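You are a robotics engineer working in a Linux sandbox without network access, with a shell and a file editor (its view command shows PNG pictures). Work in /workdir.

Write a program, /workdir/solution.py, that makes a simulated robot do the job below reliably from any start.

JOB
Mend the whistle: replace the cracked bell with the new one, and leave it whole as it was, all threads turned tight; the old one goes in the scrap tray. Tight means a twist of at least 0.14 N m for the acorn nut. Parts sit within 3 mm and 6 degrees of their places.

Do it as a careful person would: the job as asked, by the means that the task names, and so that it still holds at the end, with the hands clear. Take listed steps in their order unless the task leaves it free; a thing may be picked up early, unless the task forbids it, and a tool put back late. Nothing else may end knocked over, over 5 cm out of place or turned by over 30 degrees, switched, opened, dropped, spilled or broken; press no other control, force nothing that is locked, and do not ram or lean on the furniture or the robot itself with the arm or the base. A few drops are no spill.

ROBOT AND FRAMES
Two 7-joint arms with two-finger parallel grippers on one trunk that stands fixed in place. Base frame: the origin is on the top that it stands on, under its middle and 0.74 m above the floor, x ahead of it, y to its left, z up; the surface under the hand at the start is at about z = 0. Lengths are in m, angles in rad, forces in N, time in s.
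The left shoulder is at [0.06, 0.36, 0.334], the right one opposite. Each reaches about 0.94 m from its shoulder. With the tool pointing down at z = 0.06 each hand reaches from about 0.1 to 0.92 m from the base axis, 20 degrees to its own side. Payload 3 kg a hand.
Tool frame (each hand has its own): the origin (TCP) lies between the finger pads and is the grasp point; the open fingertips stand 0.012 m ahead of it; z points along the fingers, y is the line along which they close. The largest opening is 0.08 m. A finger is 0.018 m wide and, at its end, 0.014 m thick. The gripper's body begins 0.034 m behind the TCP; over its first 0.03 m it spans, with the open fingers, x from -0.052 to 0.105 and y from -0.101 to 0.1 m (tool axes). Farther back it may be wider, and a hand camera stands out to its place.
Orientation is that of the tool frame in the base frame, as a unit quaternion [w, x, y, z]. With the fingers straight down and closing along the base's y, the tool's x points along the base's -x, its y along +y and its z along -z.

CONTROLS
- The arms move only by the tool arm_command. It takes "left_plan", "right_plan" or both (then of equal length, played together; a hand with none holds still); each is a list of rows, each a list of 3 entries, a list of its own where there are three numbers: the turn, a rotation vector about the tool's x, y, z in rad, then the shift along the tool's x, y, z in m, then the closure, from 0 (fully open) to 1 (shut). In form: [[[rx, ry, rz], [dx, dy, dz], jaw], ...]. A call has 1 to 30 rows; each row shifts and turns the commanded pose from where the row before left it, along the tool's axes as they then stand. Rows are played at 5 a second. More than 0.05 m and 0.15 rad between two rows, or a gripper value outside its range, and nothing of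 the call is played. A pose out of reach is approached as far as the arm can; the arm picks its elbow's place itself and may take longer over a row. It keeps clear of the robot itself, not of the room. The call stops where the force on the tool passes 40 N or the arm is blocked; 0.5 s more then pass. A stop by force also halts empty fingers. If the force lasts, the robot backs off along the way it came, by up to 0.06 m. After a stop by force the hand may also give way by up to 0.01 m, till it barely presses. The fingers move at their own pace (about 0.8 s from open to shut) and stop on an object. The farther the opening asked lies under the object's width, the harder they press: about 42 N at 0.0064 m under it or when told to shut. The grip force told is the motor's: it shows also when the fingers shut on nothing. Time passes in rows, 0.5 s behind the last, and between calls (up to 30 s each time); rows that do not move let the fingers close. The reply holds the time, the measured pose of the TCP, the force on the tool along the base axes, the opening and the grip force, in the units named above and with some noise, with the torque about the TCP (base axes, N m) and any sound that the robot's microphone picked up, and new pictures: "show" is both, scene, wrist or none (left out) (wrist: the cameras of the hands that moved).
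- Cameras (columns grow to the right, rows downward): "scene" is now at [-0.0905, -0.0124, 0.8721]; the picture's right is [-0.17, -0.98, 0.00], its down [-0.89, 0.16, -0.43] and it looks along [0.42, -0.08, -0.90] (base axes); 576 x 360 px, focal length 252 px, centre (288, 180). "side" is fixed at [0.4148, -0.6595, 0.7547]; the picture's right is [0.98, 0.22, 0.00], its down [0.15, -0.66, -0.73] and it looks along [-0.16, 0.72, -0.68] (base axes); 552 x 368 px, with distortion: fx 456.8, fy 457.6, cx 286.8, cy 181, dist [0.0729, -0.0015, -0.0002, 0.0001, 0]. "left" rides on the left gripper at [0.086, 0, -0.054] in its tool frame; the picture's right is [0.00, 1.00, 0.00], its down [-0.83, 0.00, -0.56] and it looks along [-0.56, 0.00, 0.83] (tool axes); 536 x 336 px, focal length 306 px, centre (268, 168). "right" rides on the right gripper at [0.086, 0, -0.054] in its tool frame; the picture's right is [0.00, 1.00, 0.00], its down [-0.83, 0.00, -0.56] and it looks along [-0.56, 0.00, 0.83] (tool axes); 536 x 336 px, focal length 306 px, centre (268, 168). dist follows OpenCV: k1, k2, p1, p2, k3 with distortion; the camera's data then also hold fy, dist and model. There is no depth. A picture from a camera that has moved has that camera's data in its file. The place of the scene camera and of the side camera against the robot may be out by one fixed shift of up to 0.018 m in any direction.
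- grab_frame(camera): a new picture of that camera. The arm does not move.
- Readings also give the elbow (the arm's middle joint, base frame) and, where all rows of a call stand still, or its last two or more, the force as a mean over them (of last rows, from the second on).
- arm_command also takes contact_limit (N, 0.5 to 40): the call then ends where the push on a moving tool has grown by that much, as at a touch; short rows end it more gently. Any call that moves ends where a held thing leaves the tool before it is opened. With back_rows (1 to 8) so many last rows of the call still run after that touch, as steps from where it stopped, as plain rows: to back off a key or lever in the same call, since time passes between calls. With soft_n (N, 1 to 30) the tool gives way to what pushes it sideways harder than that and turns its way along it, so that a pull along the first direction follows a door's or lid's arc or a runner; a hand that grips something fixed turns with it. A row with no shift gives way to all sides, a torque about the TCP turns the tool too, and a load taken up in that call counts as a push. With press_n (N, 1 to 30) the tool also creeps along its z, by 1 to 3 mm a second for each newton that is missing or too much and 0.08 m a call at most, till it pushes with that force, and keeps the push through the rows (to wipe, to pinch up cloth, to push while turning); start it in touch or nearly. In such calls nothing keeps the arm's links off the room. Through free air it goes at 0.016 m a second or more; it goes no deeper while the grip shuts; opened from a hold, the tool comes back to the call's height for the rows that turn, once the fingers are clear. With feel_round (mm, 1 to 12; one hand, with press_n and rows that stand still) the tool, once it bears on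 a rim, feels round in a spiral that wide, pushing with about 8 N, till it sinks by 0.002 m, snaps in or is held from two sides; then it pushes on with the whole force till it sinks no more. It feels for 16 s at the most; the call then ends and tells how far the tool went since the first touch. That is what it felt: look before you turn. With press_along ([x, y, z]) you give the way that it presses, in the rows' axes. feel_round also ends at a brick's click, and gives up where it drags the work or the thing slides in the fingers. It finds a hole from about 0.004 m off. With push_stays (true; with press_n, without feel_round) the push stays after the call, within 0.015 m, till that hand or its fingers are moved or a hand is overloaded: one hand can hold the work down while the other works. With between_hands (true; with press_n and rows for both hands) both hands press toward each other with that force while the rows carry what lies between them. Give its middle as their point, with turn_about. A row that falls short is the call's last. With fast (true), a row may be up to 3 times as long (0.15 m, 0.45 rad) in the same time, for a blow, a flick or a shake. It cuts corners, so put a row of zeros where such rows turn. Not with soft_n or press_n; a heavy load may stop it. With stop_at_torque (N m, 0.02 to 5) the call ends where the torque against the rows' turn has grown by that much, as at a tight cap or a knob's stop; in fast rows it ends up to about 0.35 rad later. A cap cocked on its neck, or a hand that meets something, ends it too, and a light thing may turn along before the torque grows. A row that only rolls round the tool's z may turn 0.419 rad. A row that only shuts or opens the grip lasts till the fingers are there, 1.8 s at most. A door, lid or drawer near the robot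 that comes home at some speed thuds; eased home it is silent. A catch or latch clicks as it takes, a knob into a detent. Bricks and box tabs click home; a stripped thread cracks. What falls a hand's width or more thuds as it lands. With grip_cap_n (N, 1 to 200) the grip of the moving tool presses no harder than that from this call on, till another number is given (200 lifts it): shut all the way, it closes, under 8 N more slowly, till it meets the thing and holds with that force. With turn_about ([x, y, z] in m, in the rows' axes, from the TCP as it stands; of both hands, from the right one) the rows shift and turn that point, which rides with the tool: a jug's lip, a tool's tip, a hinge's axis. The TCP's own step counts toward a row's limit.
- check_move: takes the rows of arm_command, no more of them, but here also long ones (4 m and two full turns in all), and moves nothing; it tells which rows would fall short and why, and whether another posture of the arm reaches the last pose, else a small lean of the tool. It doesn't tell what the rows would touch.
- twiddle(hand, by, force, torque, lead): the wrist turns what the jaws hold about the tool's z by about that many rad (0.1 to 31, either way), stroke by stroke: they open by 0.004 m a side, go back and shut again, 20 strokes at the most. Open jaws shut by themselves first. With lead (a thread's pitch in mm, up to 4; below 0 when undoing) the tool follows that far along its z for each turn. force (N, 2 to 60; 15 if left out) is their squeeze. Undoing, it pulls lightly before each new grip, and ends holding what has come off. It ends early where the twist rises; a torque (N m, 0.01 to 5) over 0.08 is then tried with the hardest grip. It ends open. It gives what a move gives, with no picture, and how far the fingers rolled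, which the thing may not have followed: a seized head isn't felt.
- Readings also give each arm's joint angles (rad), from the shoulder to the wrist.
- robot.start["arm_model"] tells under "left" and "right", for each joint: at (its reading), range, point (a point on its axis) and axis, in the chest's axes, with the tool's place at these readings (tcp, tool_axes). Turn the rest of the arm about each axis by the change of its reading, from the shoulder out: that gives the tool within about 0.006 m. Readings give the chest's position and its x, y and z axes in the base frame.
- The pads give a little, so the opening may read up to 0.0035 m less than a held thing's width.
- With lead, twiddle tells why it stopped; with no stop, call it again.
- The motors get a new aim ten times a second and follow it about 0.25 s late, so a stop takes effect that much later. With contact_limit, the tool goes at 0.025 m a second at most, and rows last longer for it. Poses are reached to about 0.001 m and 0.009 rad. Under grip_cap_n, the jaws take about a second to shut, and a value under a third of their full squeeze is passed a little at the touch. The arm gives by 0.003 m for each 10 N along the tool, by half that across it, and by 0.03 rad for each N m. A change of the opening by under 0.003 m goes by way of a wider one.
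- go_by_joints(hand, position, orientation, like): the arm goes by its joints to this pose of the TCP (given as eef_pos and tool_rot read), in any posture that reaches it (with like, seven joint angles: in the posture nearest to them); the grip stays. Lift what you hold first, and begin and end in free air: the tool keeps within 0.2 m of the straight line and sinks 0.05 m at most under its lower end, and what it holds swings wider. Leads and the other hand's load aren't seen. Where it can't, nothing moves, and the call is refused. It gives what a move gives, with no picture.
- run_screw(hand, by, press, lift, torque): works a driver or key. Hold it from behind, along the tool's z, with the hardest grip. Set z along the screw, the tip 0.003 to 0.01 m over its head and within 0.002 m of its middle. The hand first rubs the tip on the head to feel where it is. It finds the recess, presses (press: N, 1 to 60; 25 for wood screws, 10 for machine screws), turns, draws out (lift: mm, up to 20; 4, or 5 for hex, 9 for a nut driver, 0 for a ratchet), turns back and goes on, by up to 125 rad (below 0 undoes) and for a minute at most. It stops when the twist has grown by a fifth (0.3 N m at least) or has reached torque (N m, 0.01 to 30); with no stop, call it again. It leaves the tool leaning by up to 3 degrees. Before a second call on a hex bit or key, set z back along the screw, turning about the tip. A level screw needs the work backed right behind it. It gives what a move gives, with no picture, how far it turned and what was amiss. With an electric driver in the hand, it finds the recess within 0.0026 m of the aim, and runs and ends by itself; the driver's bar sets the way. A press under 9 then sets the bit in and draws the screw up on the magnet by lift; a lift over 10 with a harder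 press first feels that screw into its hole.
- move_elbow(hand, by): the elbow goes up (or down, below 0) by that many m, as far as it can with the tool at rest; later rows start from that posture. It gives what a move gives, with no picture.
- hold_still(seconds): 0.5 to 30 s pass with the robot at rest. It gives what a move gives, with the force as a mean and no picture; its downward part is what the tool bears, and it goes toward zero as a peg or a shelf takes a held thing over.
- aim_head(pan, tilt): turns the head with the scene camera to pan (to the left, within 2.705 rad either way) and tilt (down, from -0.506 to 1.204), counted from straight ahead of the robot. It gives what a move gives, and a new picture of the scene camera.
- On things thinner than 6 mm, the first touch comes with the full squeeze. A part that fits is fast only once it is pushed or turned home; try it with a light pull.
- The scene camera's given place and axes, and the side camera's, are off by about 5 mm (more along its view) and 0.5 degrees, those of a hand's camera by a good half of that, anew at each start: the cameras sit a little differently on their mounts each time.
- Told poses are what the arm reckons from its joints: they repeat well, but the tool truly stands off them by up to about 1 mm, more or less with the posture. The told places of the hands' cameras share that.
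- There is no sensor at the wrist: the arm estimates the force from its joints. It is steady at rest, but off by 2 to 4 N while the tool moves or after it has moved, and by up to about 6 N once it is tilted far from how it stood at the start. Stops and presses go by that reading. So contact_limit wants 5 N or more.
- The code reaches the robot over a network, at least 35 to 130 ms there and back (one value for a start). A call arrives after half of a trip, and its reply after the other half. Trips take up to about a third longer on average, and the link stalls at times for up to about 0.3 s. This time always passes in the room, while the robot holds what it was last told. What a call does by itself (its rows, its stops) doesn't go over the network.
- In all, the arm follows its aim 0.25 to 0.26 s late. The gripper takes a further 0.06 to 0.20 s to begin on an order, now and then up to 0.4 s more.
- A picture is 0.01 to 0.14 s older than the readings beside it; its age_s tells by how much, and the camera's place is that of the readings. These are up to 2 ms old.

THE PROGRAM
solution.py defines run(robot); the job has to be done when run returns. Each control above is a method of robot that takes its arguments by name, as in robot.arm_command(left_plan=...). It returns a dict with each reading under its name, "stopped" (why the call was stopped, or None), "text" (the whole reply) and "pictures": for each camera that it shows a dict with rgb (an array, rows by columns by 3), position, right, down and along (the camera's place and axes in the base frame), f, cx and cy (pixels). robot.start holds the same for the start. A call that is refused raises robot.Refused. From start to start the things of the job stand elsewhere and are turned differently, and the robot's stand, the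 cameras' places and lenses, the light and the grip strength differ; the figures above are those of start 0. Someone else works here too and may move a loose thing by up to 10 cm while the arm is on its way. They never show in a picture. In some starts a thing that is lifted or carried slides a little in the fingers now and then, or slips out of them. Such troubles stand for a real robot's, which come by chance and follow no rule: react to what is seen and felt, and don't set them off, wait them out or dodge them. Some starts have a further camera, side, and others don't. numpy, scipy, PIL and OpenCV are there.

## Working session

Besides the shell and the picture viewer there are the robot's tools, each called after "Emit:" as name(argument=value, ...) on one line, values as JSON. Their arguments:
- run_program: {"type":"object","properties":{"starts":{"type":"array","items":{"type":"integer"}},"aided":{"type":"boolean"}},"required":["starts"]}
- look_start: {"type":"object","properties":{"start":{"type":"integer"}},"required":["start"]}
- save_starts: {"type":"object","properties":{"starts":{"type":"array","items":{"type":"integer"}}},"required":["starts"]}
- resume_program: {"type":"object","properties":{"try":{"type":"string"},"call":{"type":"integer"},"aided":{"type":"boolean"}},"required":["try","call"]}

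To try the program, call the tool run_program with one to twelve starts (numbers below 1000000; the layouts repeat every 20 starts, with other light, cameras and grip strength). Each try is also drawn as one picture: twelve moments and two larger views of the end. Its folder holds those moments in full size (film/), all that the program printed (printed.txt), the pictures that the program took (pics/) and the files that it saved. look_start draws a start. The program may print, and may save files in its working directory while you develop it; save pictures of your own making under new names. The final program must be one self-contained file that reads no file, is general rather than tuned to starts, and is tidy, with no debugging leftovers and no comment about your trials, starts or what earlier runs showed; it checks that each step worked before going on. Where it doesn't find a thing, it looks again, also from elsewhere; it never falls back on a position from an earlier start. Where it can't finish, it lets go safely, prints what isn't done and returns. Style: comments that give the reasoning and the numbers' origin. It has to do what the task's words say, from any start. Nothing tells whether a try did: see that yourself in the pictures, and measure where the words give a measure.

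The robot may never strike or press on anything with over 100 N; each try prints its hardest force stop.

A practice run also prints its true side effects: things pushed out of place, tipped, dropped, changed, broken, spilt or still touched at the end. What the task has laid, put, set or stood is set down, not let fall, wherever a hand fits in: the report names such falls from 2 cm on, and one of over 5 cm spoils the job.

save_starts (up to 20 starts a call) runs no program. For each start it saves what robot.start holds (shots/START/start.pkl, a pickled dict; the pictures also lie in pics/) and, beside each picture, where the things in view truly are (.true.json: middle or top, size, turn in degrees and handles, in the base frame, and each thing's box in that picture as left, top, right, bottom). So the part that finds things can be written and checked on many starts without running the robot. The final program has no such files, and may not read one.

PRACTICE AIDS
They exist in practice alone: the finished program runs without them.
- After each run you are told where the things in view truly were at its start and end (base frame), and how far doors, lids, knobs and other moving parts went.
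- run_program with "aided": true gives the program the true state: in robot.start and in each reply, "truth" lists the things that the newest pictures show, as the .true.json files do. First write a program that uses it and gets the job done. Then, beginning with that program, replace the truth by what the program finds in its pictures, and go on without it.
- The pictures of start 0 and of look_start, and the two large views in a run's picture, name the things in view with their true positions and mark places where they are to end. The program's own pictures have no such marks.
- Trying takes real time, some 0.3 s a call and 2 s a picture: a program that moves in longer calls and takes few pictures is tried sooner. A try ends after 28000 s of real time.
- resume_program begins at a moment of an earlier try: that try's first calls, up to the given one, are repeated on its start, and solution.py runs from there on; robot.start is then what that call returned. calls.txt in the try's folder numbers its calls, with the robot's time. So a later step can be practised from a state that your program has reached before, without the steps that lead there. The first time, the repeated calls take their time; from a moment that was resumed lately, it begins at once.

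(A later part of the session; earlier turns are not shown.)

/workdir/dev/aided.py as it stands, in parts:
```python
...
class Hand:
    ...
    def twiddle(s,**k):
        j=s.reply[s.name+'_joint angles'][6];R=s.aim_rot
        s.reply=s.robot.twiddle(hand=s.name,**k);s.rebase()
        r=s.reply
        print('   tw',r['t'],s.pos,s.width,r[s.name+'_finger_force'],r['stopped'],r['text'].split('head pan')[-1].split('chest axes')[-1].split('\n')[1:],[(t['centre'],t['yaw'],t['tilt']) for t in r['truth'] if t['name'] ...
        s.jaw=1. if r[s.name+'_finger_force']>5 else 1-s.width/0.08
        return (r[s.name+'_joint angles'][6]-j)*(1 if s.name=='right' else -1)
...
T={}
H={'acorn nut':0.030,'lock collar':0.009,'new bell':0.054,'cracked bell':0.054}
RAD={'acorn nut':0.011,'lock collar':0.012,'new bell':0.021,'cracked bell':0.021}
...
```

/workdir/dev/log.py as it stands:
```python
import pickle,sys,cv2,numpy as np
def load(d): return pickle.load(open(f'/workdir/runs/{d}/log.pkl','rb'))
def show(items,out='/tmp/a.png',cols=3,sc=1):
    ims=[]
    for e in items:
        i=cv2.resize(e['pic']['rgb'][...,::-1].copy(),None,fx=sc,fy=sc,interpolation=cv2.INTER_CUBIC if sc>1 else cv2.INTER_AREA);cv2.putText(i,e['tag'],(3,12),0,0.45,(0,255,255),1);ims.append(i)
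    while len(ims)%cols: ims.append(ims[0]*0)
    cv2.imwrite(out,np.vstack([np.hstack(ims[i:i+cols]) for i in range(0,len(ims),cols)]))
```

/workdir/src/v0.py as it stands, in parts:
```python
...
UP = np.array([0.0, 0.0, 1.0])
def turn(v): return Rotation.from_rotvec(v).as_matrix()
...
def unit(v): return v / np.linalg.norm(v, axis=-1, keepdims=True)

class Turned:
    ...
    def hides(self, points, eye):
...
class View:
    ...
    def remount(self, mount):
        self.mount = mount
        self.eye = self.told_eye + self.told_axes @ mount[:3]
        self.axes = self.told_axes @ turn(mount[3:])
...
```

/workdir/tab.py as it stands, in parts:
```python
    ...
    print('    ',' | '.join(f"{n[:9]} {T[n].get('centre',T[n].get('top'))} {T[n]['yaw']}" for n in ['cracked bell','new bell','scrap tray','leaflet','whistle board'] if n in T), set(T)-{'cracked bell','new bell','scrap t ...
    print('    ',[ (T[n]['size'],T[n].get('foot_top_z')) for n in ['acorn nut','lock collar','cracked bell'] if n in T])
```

View /tmp/a.png

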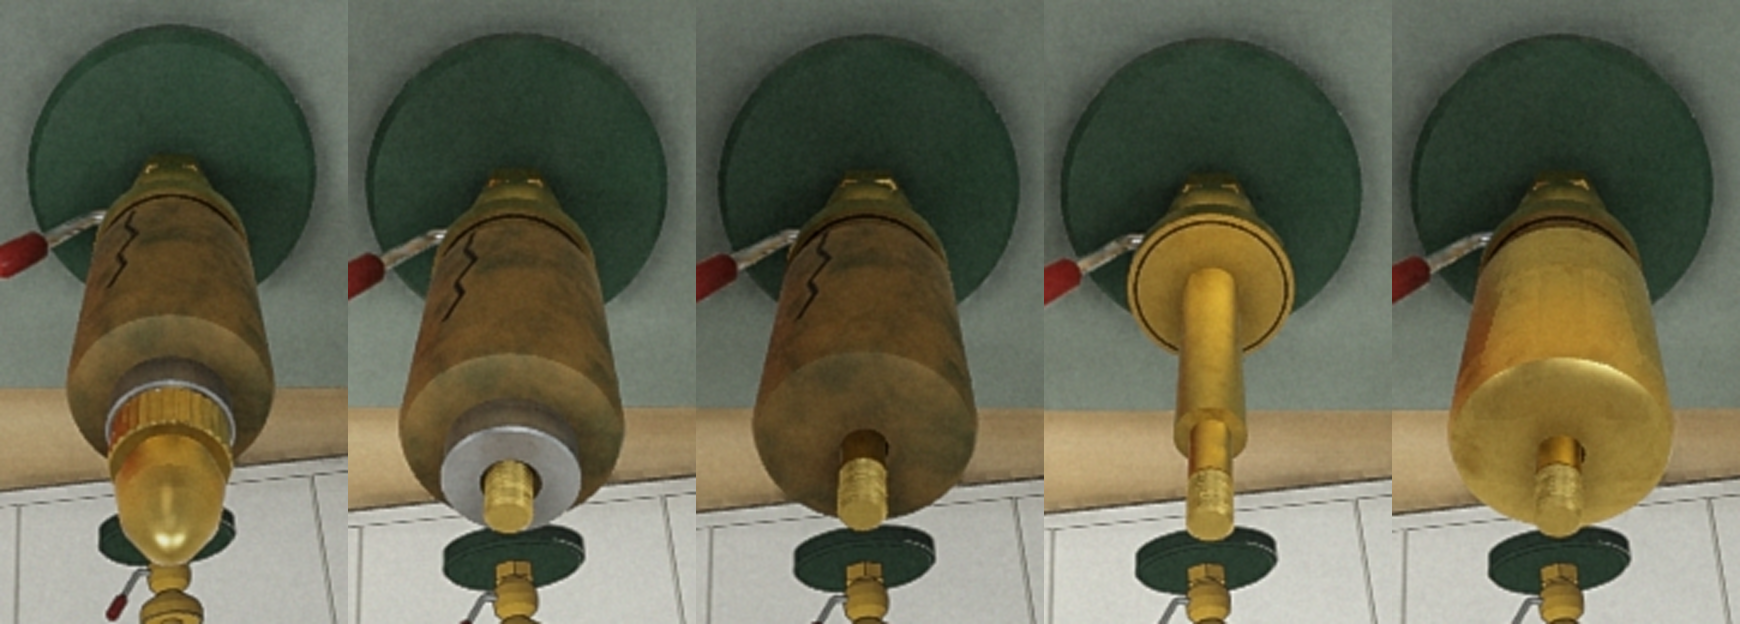

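```bash
cd /workdir && python3 - <<'EOF'
import cv2,json
i=cv2.imread('runs/005_start0/pics/044_right.png');print(open('runs/005_start0/pics/044_right.json').read())
cv2.imwrite('/tmp/a.png',cv2.resize(i,None,fx=2.5,fy=2.5,interpolation=cv2.INTER_CUBIC))
EOF
```

```text
{"position": [0.3594, -0.1877, 0.1345], "right": [-1.0, 0.0002, 0.0019], "down": [0.0019, 0.0833, 0.9965], "along": [0.0, 0.9965, -0.0833], "f": 306.4, "cx": 268.0, "cy": 168.0, "age_s": 0.051}
```

View /tmp/a.png

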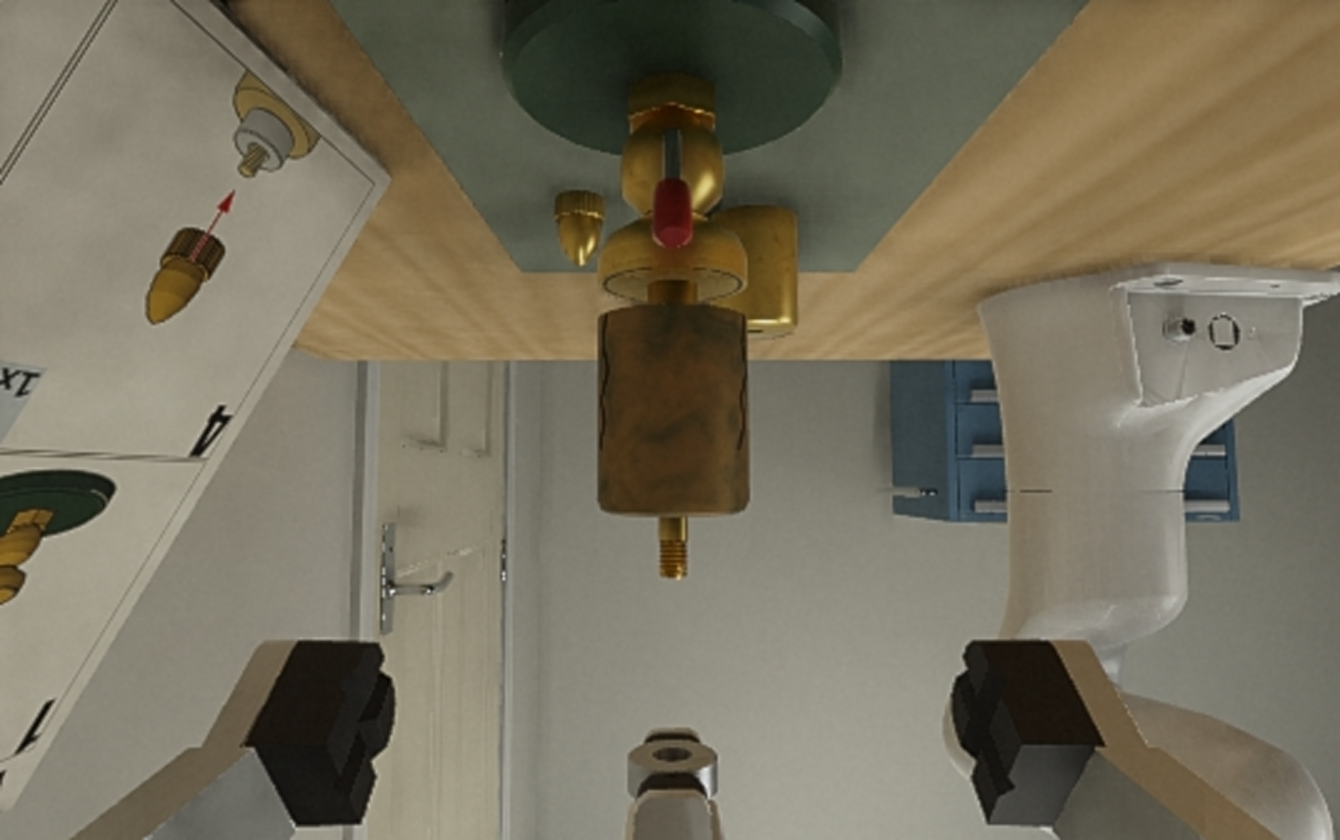

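```bash
cd /workdir && cat >> src/v0.py <<'EOF'

    def inside(self, pixels, margin=2):
        return np.all((pixels > margin) & (pixels < np.array(self.rgb.shape[1::-1]) - 1 - margin), axis=-1)

    def behind_fingers(self, points):
        """Slab test"""
        if self.tool is None: return np.zeros(len(points), bool)
        pos, rot, width = self.tool
        start, end = (self.told_eye - pos) @ rot, (points - pos) @ rot
        hit = np.zeros(len(points), bool)
        for side in (-1, 1):
            for low, high in (([-0.011, -0.0015, -0.013], [0.011, 0.019, 0.014]), ([-0.013, 0.004, -0.06], [0.013, 0.034, -0.004])):
                t = (np.array([low, high])[:, None] + [0, width / 2, 0] - start * [1, side, 1]) / ((end - start) * [1, side, 1] + 1e-12)
                hit |= t.min(0).max(1) < np.minimum(t.max(0).min(1), 1)
        return hit

    def outline(self, model, pos, rot, others=(), spacing=2.5):
        """Seen points of the model's edges, and their tangents, in its own frame."""
        eye = (self.eye - pos) @ rot
        found = [(p + UP * z, t) for solid, z in model
                 for p, t in [solid.outline(eye - UP * z, spacing * np.linalg.norm(eye - UP * (z + solid.height / 2)) / self.focal[0])]]
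        points, tangents = (np.vstack(f) for f in zip(*found))
        world = pos + points @ rot.T
        seen = self.inside(self.project(world)) & ~self.behind_fingers(world)
        for model_, pos_, rot_ in [(model, pos, rot), *others]:
            for solid, z in model_:
                seen[seen] = ~solid.hides((world[seen] - pos_) @ rot_ - UP * z, (self.eye - pos_) @ rot_ - UP * z)
        return points[seen], tangents[seen]

    def normals(self, points, tangents):
        along = unit(self.project(points + 1e-4 * tangents) - self.project(points) + 1e-12)
        return along[:, ::-1] * [1, -1]

    def edges(self, pixels, normals, reach):
        steps = np.arange(-reach - 1, reach + 1.1, 0.5)
        at = (pixels[:, None] + steps[:, None] * normals[:, None]).astype(np.float32)
        along = normals[:, None, ::-1].astype(np.float32) * np.float32([1, -1])
        line = sum(cv2.remap(self.lab, at + k * along, None, cv2.INTER_LINEAR, borderMode=cv2.BORDER_REPLICATE) for k in (-1, 0, 1)) / 3
        slope = np.linalg.norm(line[:, 2:] - line[:, :-2], axis=2)
        left, middle, right = slope[:, :-2], slope[:, 1:-1], slope[:, 2:]
        steps = steps[2:-2]
        merit = ((middle >= left) & (middle > right)) * np.sqrt(middle) * np.exp(-0.5 * (steps / reach) ** 2)
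        best = np.arange(len(pixels)), merit.argmax(1)
        offset = steps[best[1]] + 0.25 * (left - right)[best] / np.minimum((left + right - 2 * middle)[best], -1e-6)
        strength = middle[best] * (merit[best] > 0)
        return np.clip(offset, -reach, reach), strength ** 2 / (strength ** 2 + 2.5 ** 2)

def fit(views, model, pos, rot, slack, mount_slack=np.zeros(6), others=(), reaches=(6, 5, 4, 3, 2, 2, 2)):
    slack = np.r_[slack, mount_slack]
    free = np.flatnonzero(slack)
    x, mount = np.zeros(12), views[0].mount
    def project(view, points, x):
        view.remount(mount + x[6:])
        return view.project(pos + x[:3] + points @ (rot @ turn(x[3:6])).T)
    for reach in reaches:
        rows, offsets, weights = [], [], []
        for view in views:
            view.remount(mount + x[6:])
            p, R = pos + x[:3], rot @ turn(x[3:6])
            points, tangents = view.outline(model, p, R, others)
            if len(points) < 8: continue
            pixels = project(view, points, x)
            normals = view.normals(p + points @ R.T, tangents @ R.T)
            offset, weight = view.edges(pixels, normals, reach)
            rows.append(np.array([np.sum((project(view, points, x + 1e-5 * np.eye(12)[k]) - pixels) * normals, 1) / 1e-5 for k in free]).T)
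            offsets.append(offset); weights.append(weight)
        if not rows: return pos, rot, 0.0
        J, offset, weight = np.vstack(rows), np.concatenate(offsets), np.concatenate(weights)
        step, prior = np.zeros(len(free)), 1 / slack[free] ** 2
        for scale in np.geomspace(reach, max(0.5, reach / 5), 5):
            w = weight / (1 + ((offset - J @ step) / scale) ** 2) ** 2 / 4
            step = np.linalg.solve(J.T * w @ J + np.diag(prior), J.T @ (w * offset) - prior * x[free])
        x[free] += step
    for view in views: view.remount(mount + x[6:])
    return pos + x[:3], rot @ turn(x[3:6]), float(np.mean(weight * (np.abs(offset - J @ step) < 1)))

BODY = Turned([(0,0),(48,0),(48,8),(45,12),(13,12,'blank'),(13,52,'blank'),(21,62),(21,72),(7,72,'edge'),(7,129,'edge'),(4,129),(4,151,'edge'),(0,151)])
BELL = Turned([(19,0),(21,0),(21,52.5),(19.5,54),(4.5,54,'edge'),(4.5,50,'blank'),(19,50,'blank')])
COLLAR = Turned([(5,0),(12,0),(12,9,'edge'),(5,9,'edge'),(5,0)])
NUT = Turned([(0,0),(11,0),(11,10),(10,10.5),(9.6,15),(8,20),(5.5,25),(3,28.5),(1,30),(0,30)])
EOF
cat > dev/prof.py <<'EOF'
import sys;sys.path[:0]=['/workdir/dev','/workdir/src']
from v0 import *
from log import load
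import time
np.set_printoptions(precision=2,suppress=True,linewidth=200)
I=np.eye(3)
def view(e,m=None):
    v=View(e['pic'],m);v.tool=(e['pos'],e['rot'],e['width']);return v
def draw(v,model,p,R,sc=3,pad=15,others=()):
    pts,_=v.outline(model,p,R,others);px=v.project(p+pts@R.T)
    lo=np.maximum(px.min(0)-pad,0).astype(int);hi=(px.max(0)+pad).astype(int)
    im=cv2.resize(v.rgb[lo[1]:hi[1],lo[0]:hi[0],::-1].copy(),None,fx=sc,fy=sc,interpolation=cv2.INTER_CUBIC)
    for q in px: cv2.circle(im,tuple(np.round(((q-lo+0.5)*sc-0.5)*16).astype(int)),14,(255,0,255),-1,cv2.LINE_AA,4)
    return im
def hs(ims,out='/tmp/a.png'):
    h=max(i.shape[0] for i in ims);cv2.imwrite(out,np.hstack([np.pad(i,((0,h-i.shape[0]),(0,4),(0,0))) for i in ims]))
FULL=[(BODY,0),(BELL,0.080),(COLLAR,0.134),(NUT,0.143)]
if __name__=='__main__':
  for d in ['015_start2','013_start3','013_start9','013_start12','015_start24','015_start25','015_start26','015_start27','010_start0','010_start1','013_start2']:
    L=load(d);t={x['name']:x for x in L[0]['truth']};W=np.array(t['cracked bell']['centre']);W[2]=0.009
    V=[view(e) for e in L if e['tag']=='cal'][:4];t0=time.time()
    p,R,q=fit(V,FULL,W,I,[.005,.005,0,0,0,0],[.003]*3+[.006]*3,reaches=(12,10,8,6,4,3,2,2,2))
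    print(d,(p-W)*1e3,V[0].mount*1e3,round(q,2),round(time.time()-t0,2))
  m=V[0].mount
  hs([draw(V[3],FULL,p,I),draw(view(L[9],m),FULL[:3],p,I),draw(view(L[17],m),FULL[:1],p,I),draw(view(L[25],m),FULL[:2],p,I)])
EOF
python3 dev/prof.py
```

```text
015_start2 [0.03 0.52 0.  ] [0.87 1.19 0.01 2.71 1.17 0.33] 0.72 0.36
013_start3 [ 0.17 -0.63  0.  ] [-0.15 -2.11 -0.63 -0.75 -1.82 -1.17] 0.72 0.37
013_start9 [-0.18 -0.62  0.  ] [ 2.94 -0.91 -3.    5.16  5.15  2.32] 0.74 0.33
013_start12 [0.66 0.13 0.  ] [ 2.22 -0.32  3.63  6.1   0.22 -0.79] 0.71 0.35
015_start24 [-0.12  0.38  0.  ] [-0.04  0.03  5.2  -2.42 -0.05 -0.1 ] 0.75 0.35
015_start25 [-0.15  0.93  0.  ] [ 0.12  0.63 -1.71  0.64 -0.57 -0.42] 0.75 0.34
015_start26 [-0.05 -0.49  0.  ] [ 1.99  2.98 -1.39  5.78  2.22  0.68] 0.71 0.34
015_start27 [ 0.53 -0.95  0.  ] [ 0.21 -0.36 -4.83  9.43 -1.79 -1.27] 0.71 0.34
010_start0 [-0.33 -0.61  0.  ] [-0.58 -0.54 -3.32  0.74 -0.58 -0.11] 0.72 0.35
010_start1 [-0.23  0.64  0.  ] [1.16 2.33 1.17 5.45 1.49 0.53] 0.64 0.35
013_start2 [0.11 0.52 0.  ] [ 0.74  1.07 -0.08  2.13  1.34  0.65] 0.72 0.36
```

View /tmp/a.png

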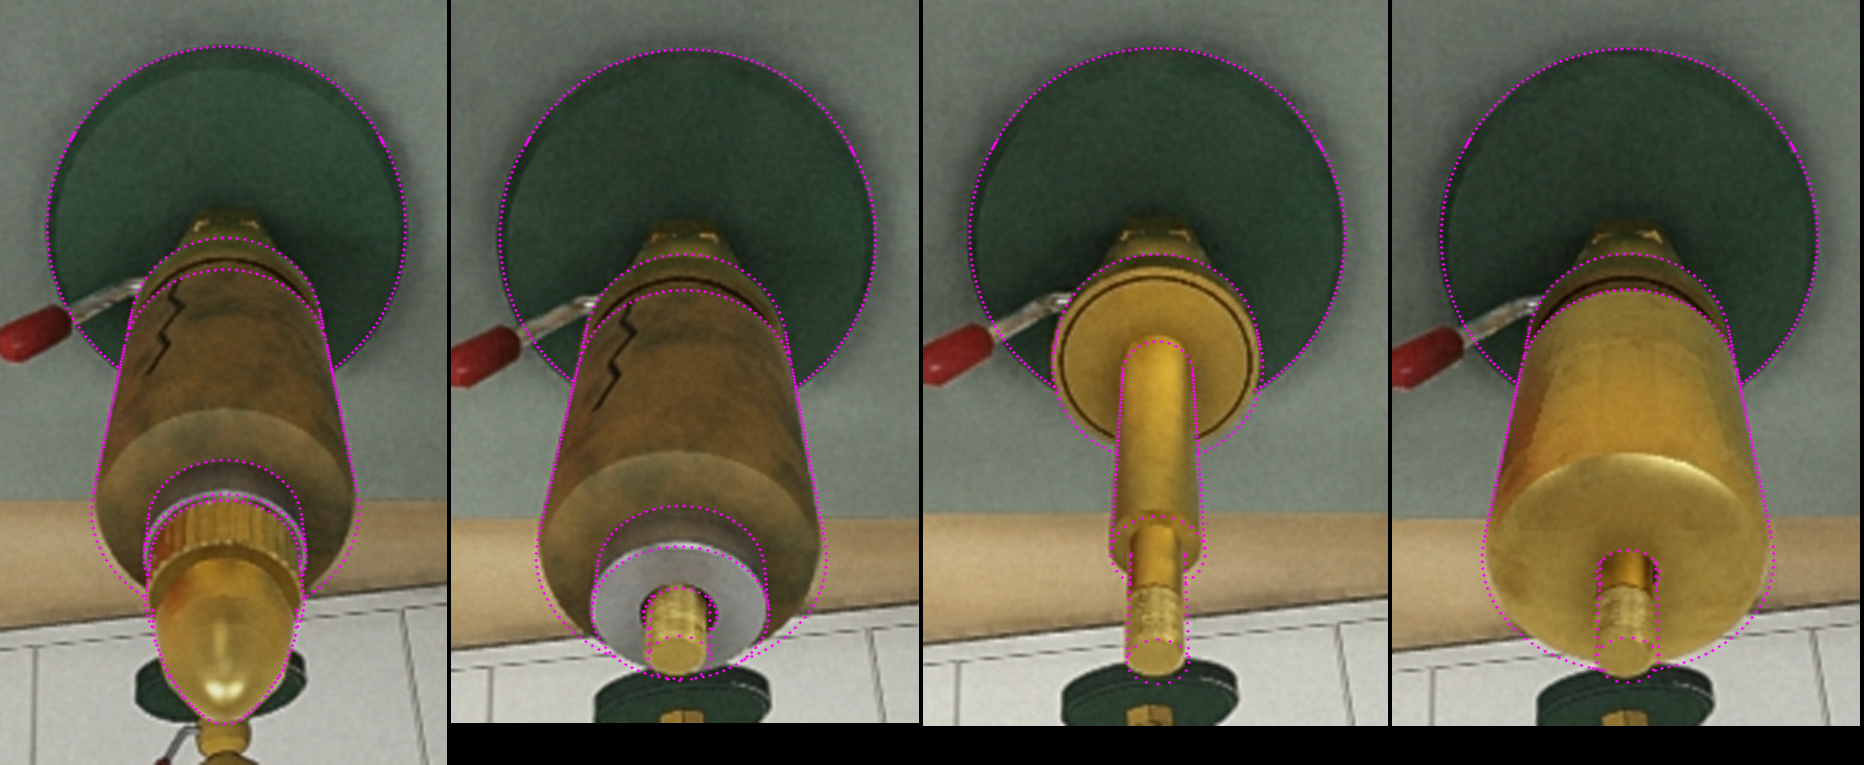

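```bash
cd /workdir && cat > dev/prof2.py <<'EOF'
from prof import *
import v0
P={'body':[(0,0),(48,0),(48,8),(45,12),(13,12,'blank'),(13,52,'blank'),(20,60,'blank'),(20.5,66),(20.5,72,'edge'),(7,72,'edge'),(6.7,129,'edge'),(3.8,129),(3.8,150.5,'edge'),(0,150.5)],
'bell':[(19,0),(21,0),(21,51,'edge'),(12,54),(4.5,54,'edge'),(4.5,50,'blank'),(19,50,'blank')],
'collar':[(5,0),(12,0),(12,9,'edge'),(5,9,'edge'),(5,0)],
'nut':[(0,0),(11,0),(11,10),(10,10.5),(9.6,15),(8,20),(5.5,25),(3,28.5),(1,30),(0,30)]}
# (solid, [corners], 0=r/1=z)
PAR=[('body',[1,2],0),('body',[2],1),('body',[7,8],0),('body',[7],1),('body',[8,9],1),('body',[9,10],0),('body',[10,11],1),('body',[11,12],0),('body',[12,13],1),
('bell',[1,2],0),('bell',[0,1],1),('bell',[2],1),('bell',[3,4],1),('bell',[4,5],0),
('collar',[1,2],0),('collar',[2,3],1),('collar',[0,3,4],0),
('nut',[1,2],0),('nut',[2,3],1),('nut',[3],0),('nut',[4],0),('nut',[5],0),('nut',[6],0),('nut',[7],0),('nut',[8,9],1)]
ZO={'body':0,'bell':.080,'collar':.134,'nut':.143}
names=list(ZO)
obs=[];pos=[];mounts=[]
for d in ['013_start3','013_start9','013_start12','010_start0','010_start1','013_start2','015_start24','015_start25','015_start26','015_start27']:
    L=load(d);t={x['name']:x for x in L[0]['truth']};W=np.array(t['cracked bell']['centre']);W[2]=0.009
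    L=[e for e in L if e['hand']=='right']
    V=[view(e) for e in L if e['tag']=='cal'][:4]
    p,R,q=fit(V,FULL,W,I,[.005,.005,0,0,0,0],[.003]*3+[.006]*3,reaches=(12,10,8,6,4,3,2,2,2))
    mounts.append(V[0].mount);pos.append(p);r=len(mounts)-1
    for v in V: obs.append((v,[(n,ZO[n]) for n in names],r,len(pos)-1))
    ns=0
    for e in L:
        tag=e['tag'];t={x['name']:x for x in e['truth']};m=None
        k={'hover lock collar':3,'hover cracked bell':2,'end':4}.get(tag)
        if tag=='stem': ns+=1;k=ns
        if k and not (d=='013_start3' and ns>1):
            m=[(n,ZO[n]) for n in names[:k]];p=np.array(t['whistle body']['centre'])+[0,.001,0];p[2]=.009
        for n,s in(('new bell','bell'),('lock collar','collar'),('acorn nut','nut')):
            if m is None and tag in('placed '+n,'hover '+n,'around '+n,'above '+n) and n in t and abs(t[n]['foot_top_z'][0]-.009)<.001:
                m=[(s,0)];p=np.array(t[n]['centre']);p[2]=.009
        if m: pos.append(p);obs.append((view(e),m,r,len(pos)-1))
mounts=np.array(mounts);pos=np.array(pos);n0=len(PAR);n1=n0+mounts.size;N=n1+2*len(pos);print(len(obs))
for reach in (4,3,3,2,2,2,2,2):
    S={n:Turned(P[n]) for n in P};A=np.zeros((N,N));b=np.zeros(N);res={n:[] for n in P}
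    for v,m,r,k in obs:
        model=[(S[n],z) for n,z in m];p=pos[k]
        for n,z in m:
            v.remount(mounts[r]);pts,tan=v.outline([(S[n],z)],p,I,[([x for x in model if x[0] is not S[n]],p,I)])
            if len(pts)<3: continue
            px=v.project(p+pts);nr=v.normals(p+pts,tan);off,w=v.edges(px,nr,reach);J=np.zeros((len(pts),N))
            D=lambda d:np.sum((v.project(p+pts+d*1e-5)-px)*nr,1)/1e-5
            J[:,n1+2*k]=D(I[0]);J[:,n1+2*k+1]=D(I[1])
            rz=np.c_[np.hypot(*pts[:,:2].T),pts[:,2]-z];C=S[n].corners;sd=np.diff(C,axis=0)
            tt=np.clip(np.einsum('nkd,kd->nk',rz[:,None]-C[:-1],sd)/(sd**2).sum(1),0,1);kk=np.linalg.norm(rz[:,None]-C[:-1]-tt[...,None]*sd,axis=2).argmin(1);tt=tt[np.arange(len(kk)),kk]
            DD=[D(unit(pts*[1,1,0]+1e-12)),D(UP)]
            for j,(s,cs,ax) in enumerate(PAR):
                if s==n: J[:,j]=DD[ax]*(np.isin(kk,cs)*(1-tt)+np.isin(kk+1,cs)*tt)
            for j in range(6):
                v.remount(mounts[r]+1e-5*np.eye(6)[j]);J[:,n0+6*r+j]=np.sum((v.project(p+pts)-px)*nr,1)/1e-5
            v.remount(mounts[r]);res[n]+=list(off[w>.5])
            w=w/(1+(off/(reach/2.5))**2)**2;A+=J.T*w@J;b+=J.T@(w*off)
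    pr=np.r_[np.full(n0,1/.001**2),np.tile([1/.003**2]*3+[1/.005**2]*3,len(mounts))*4,np.full(N-n1,1/.005**2)];x0=np.zeros(N);x0[n0:n1]=mounts.ravel()
    x=np.linalg.solve(A+np.diag(pr),b-pr*x0);mounts+=x[n0:n1].reshape(-1,6);pos[:,:2]+=x[n1:].reshape(-1,2)
    for j,(s,cs,ax) in enumerate(PAR):
        for c in cs: q=list(P[s][c]);q[ax]=round(float(q[ax]+x[j]*1e3),2);P[s][c]=tuple(q)
    print({n:round(float(np.median(np.abs(res[n]))),2) for n in P})
for n in P: print(n,P[n])
print(mounts*1e3)
S={n:Turned(P[n]) for n in P}
sel=[o for o in obs if o[2]==5]
hs([draw(v,[(S[n],z) for n,z in m],pos[k],I,sc=2.6 if len(m)>1 or m[0][0]=='body' else 3,pad=8) for v,m,r,k in [sel[i] for i in(3,5,8,10,15,19)]])
EOF
cd dev && python3 prof2.py
```

```text
118
{'body': 0.56, 'bell': 0.89, 'collar': 0.88, 'nut': 0.66}
{'body': 0.29, 'bell': 0.43, 'collar': 0.58, 'nut': 0.43}
{'body': 0.26, 'bell': 0.36, 'collar': 0.52, 'nut': 0.38}
{'body': 0.23, 'bell': 0.32, 'collar': 0.42, 'nut': 0.36}
{'body': 0.22, 'bell': 0.32, 'collar': 0.36, 'nut': 0.35}
{'body': 0.22, 'bell': 0.31, 'collar': 0.31, 'nut': 0.35}
{'body': 0.22, 'bell': 0.3, 'collar': 0.3, 'nut': 0.35}
{'body': 0.21, 'bell': 0.3, 'collar': 0.28, 'nut': 0.35}
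body [(0, 0), (47.5, 0), (47.5, 11.3), (45, 12), (13, 12, 'blank'), (13, 52, 'blank'), (20, 60, 'blank'), (20.91, 63.5), (20.91, 73.65, 'edge'), (6.96, 73.65, 'edge'), (6.66, 127.39, 'edge'), (3.96, 127.39), (3.96, 149.61, 'edge'), (0, 149.61)]
bell [(19, -0.76), (20.73, -0.76), (20.73, 50.24, 'edge'), (12, 53.03), (4.05, 53.03, 'edge'), (4.05, 50, 'blank'), (19, 50, 'blank')]
collar [(4.93, 0), (11.93, 0), (11.93, 7.92, 'edge'), (4.93, 7.92, 'edge'), (4.93, 0)]
nut [(0, 0), (10.85, 0), (10.85, 8.21), (10.68, 8.71), (8.98, 15), (8.17, 20), (5.52, 25), (2.55, 28.5), (1, 29.63), (0, 29.63)]
[[-0.09 -2.43  0.32 -2.74 -2.23 -1.47]
 [ 3.02 -1.36 -2.32  1.94  4.61  2.27]
 [ 2.27 -0.18  4.66  5.86 -0.14 -0.6 ]
 [-0.62 -0.61 -2.4  -0.29 -0.25  0.05]
 [ 1.07  2.11  1.79  3.19  1.87  0.91]
 [ 0.77  1.1   0.76  1.32  1.4   0.73]
 [-0.03  0.09  6.27 -2.48 -0.01 -0.27]
 [ 0.12  0.52 -0.66 -0.29 -0.68 -0.36]
 [ 2.05  2.9  -0.74  4.36  2.04  0.68]
 [ 0.23 -0.49 -4.15  7.76 -1.83 -1.29]]
```

View /tmp/a.png

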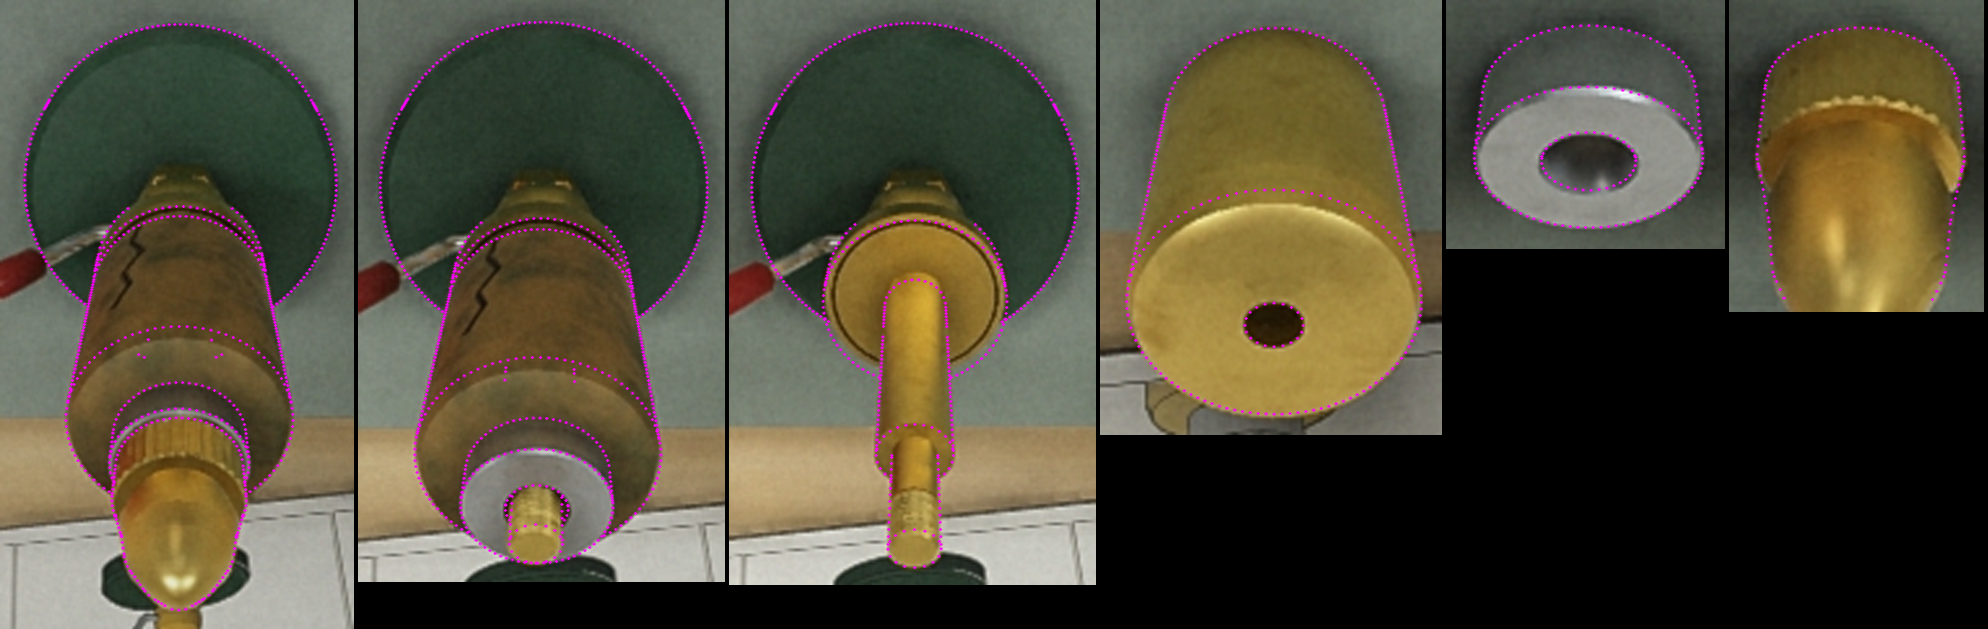

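```bash
cd /workdir/dev && python3 - <<'EOF'
s=open('prof2.py').read()
a=s.index("P={'body'");b=s.index("ZO={")
s=s[:a]+'''P={'body':[(0,0),(47.5,0),(47.5,10),(44.5,13),(13,13,'blank'),(13,52,'blank'),(20,60,'blank'),(20.5,66,'blank'),(20.5,71),(7,71,'edge'),(7,128,'edge'),(4,128),(4,150.5,'edge'),(0,150.5)],
'bell':[(19,0),(21,0),(21,52),(19.3,54,'edge'),(4.3,54,'edge'),(4.3,50,'blank'),(19,50,'blank')],
'collar':[(5,0),(12,0),(12,8.4),(11.5,9,'edge'),(5,9,'edge'),(5,0)],
'nut':[(0,0),(11,0),(11,9.5,'edge'),(8.8,10),(9.1,15),(8.2,20),(5.6,25),(2.7,28.5),(1,30),(0,30)]}
PAR=[('body',[1,2],0),('body',[2],1),('body',[3],1),('body',[7,8],0),('body',[8,9],1),('body',[9,10],0),('body',[10,11],1),('body',[11,12],0),('body',[12,13],1),
('bell',[1,2],0),('bell',[2],1),('bell',[3],0),('bell',[4,5],0),
('collar',[1,2],0),('collar',[2],1),('collar',[3],0),('collar',[0,4,5],0),
('nut',[1,2],0),('nut',[2],1),('nut',[3],0),('nut',[4],0),('nut',[5],0),('nut',[6],0),('nut',[7],0),('nut',[8,9],1),('bell',None,1),('collar',None,1),('nut',None,1)]
'''+s[b:]
s=s.replace("if s==n: J[:,j]=DD[ax]*(np.isin(kk,cs)*(1-tt)+np.isin(kk+1,cs)*tt)","if s==n: J[:,j]=DD[ax]*(np.isin(kk,cs)*(1-tt)+np.isin(kk+1,cs)*tt) if cs else DD[1]*(z>0)")
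s=s.replace("        model=[(S[n],z) for n,z in m];p=pos[k]","        m=[(n,ZO[n] if z else 0) for n,z in m];model=[(S[n],z) for n,z in m];p=pos[k]")
s=s.replace("        for c in cs: q=","        if not cs: ZO[s]+=x[j];continue\n        for c in cs: q=").replace("print(mounts*1e3)","print(ZO,mounts.mean(0)*1e3)").replace("(S[n],z) for n,z in m],pos[k]","(S[n],ZO[n] if z else 0) for n,z in m],pos[k]").replace("(4,3,3,2,2,2,2,2)","(4,3,3,2,2,2,2,2,2,2,2,2)")
open('prof2.py','w').write(s)
EOF
python3 prof2.py | tail -7
```

```text
{'body': 0.18, 'bell': 0.25, 'collar': 0.34, 'nut': 0.38}
{'body': 0.18, 'bell': 0.25, 'collar': 0.34, 'nut': 0.4}
body [(0, 0), (47.81, 0), (47.81, 11.18), (44.5, 13.0), (13, 13, 'blank'), (13, 52, 'blank'), (20, 60, 'blank'), (21.22, 66, 'blank'), (21.22, 69.94), (6.77, 69.94, 'edge'), (6.77, 127.95, 'edge'), (3.99, 127.95), (3.99, 150.3, 'edge'), (0, 150.3)]
bell [(19, 0), (20.88, 0), (20.88, 50.03), (19.77, 54, 'edge'), (4.01, 54, 'edge'), (4.01, 50, 'blank'), (19, 50, 'blank')]
collar [(5.2, 0), (12.0, 0), (12.0, 8.33), (11.47, 9, 'edge'), (5.2, 9, 'edge'), (5.2, 0)]
nut [(0, 0), (10.71, 0), (10.71, 10.34, 'edge'), (8.35, 10), (9.23, 15), (8.36, 20), (5.89, 25), (3.1, 28.5), (1, 30.08), (0, 30.08)]
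{'body': 0, 'bell': np.float64(0.07882814972169835), 'collar': np.float64(0.13462450197192624), 'nut': np.float64(0.14318482320646575)} [ 0.86  0.16 -1.23  0.65  0.56  0.1 ]
```

View /tmp/a.png

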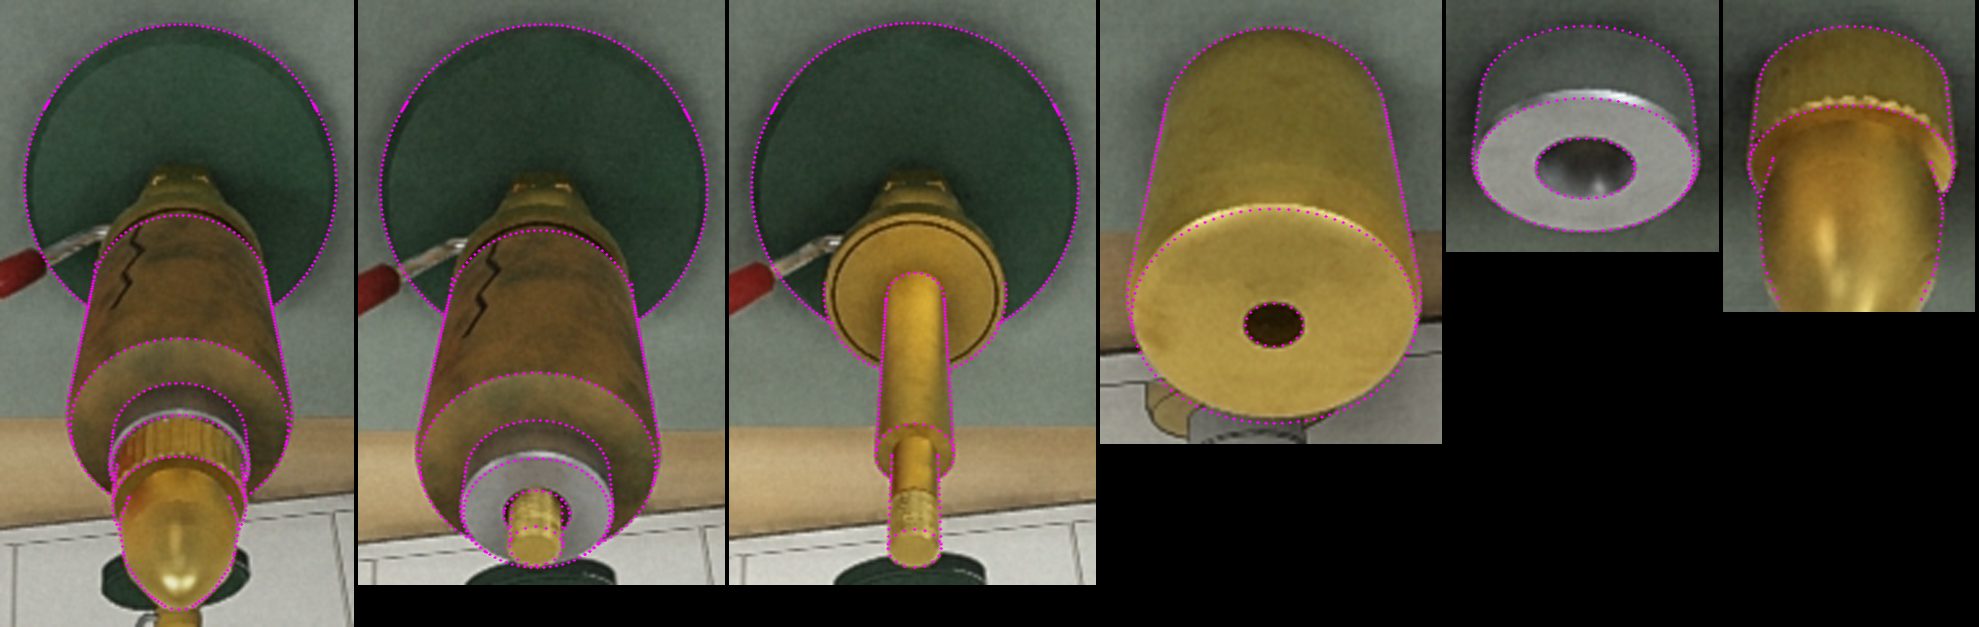

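```bash
cd /workdir/dev && python3 - <<'EOF'
s=open('prof2.py').read()
s=s.replace("(21,52),(19.3,54,'edge')","(21,51.3),(19.7,53,'edge')").replace("('bell',[3],0),","('bell',[3],0),('bell',[3],1),")
s=s.replace("(12,8.4),(11.5,9,'edge')","(12,8.4,'edge'),(11.4,9)").replace("('collar',[3],0),","")
s=s.replace("(11,9.5,'edge'),(8.8,10)","(11,9.8),(8.5,10.5)").replace("('nut',[3],0),","")
open('prof2.py','w').write(s)
EOF
python3 prof2.py | tail -6
```

```text
{'body': 0.18, 'bell': 0.23, 'collar': 0.26, 'nut': 0.36}
body [(0, 0), (47.72, 0), (47.72, 11.57), (44.5, 13.0), (13, 13, 'blank'), (13, 52, 'blank'), (20, 60, 'blank'), (21.19, 66, 'blank'), (21.19, 70.1), (6.76, 70.1, 'edge'), (6.76, 127.99, 'edge'), (3.98, 127.99), (3.98, 150.28, 'edge'), (0, 150.28)]
bell [(19, 0), (20.88, 0), (20.88, 49.13), (19.79, 52.94, 'edge'), (4.08, 54, 'edge'), (4.08, 50, 'blank'), (19, 50, 'blank')]
collar [(5.19, 0), (12.04, 0), (12.04, 7.97, 'edge'), (11.4, 9), (5.19, 9, 'edge'), (5.19, 0)]
nut [(0, 0), (10.86, 0), (10.86, 9.17), (8.5, 10.5), (9.23, 15), (8.35, 20), (5.86, 25), (3.08, 28.5), (1, 30.07), (0, 30.07)]
{'body': 0, 'bell': np.float64(0.07984639103193726), 'collar': np.float64(0.13454018715615473), 'nut': np.float64(0.143187503905685)} [ 0.87  0.15 -1.14  0.18  0.55  0.11]
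```

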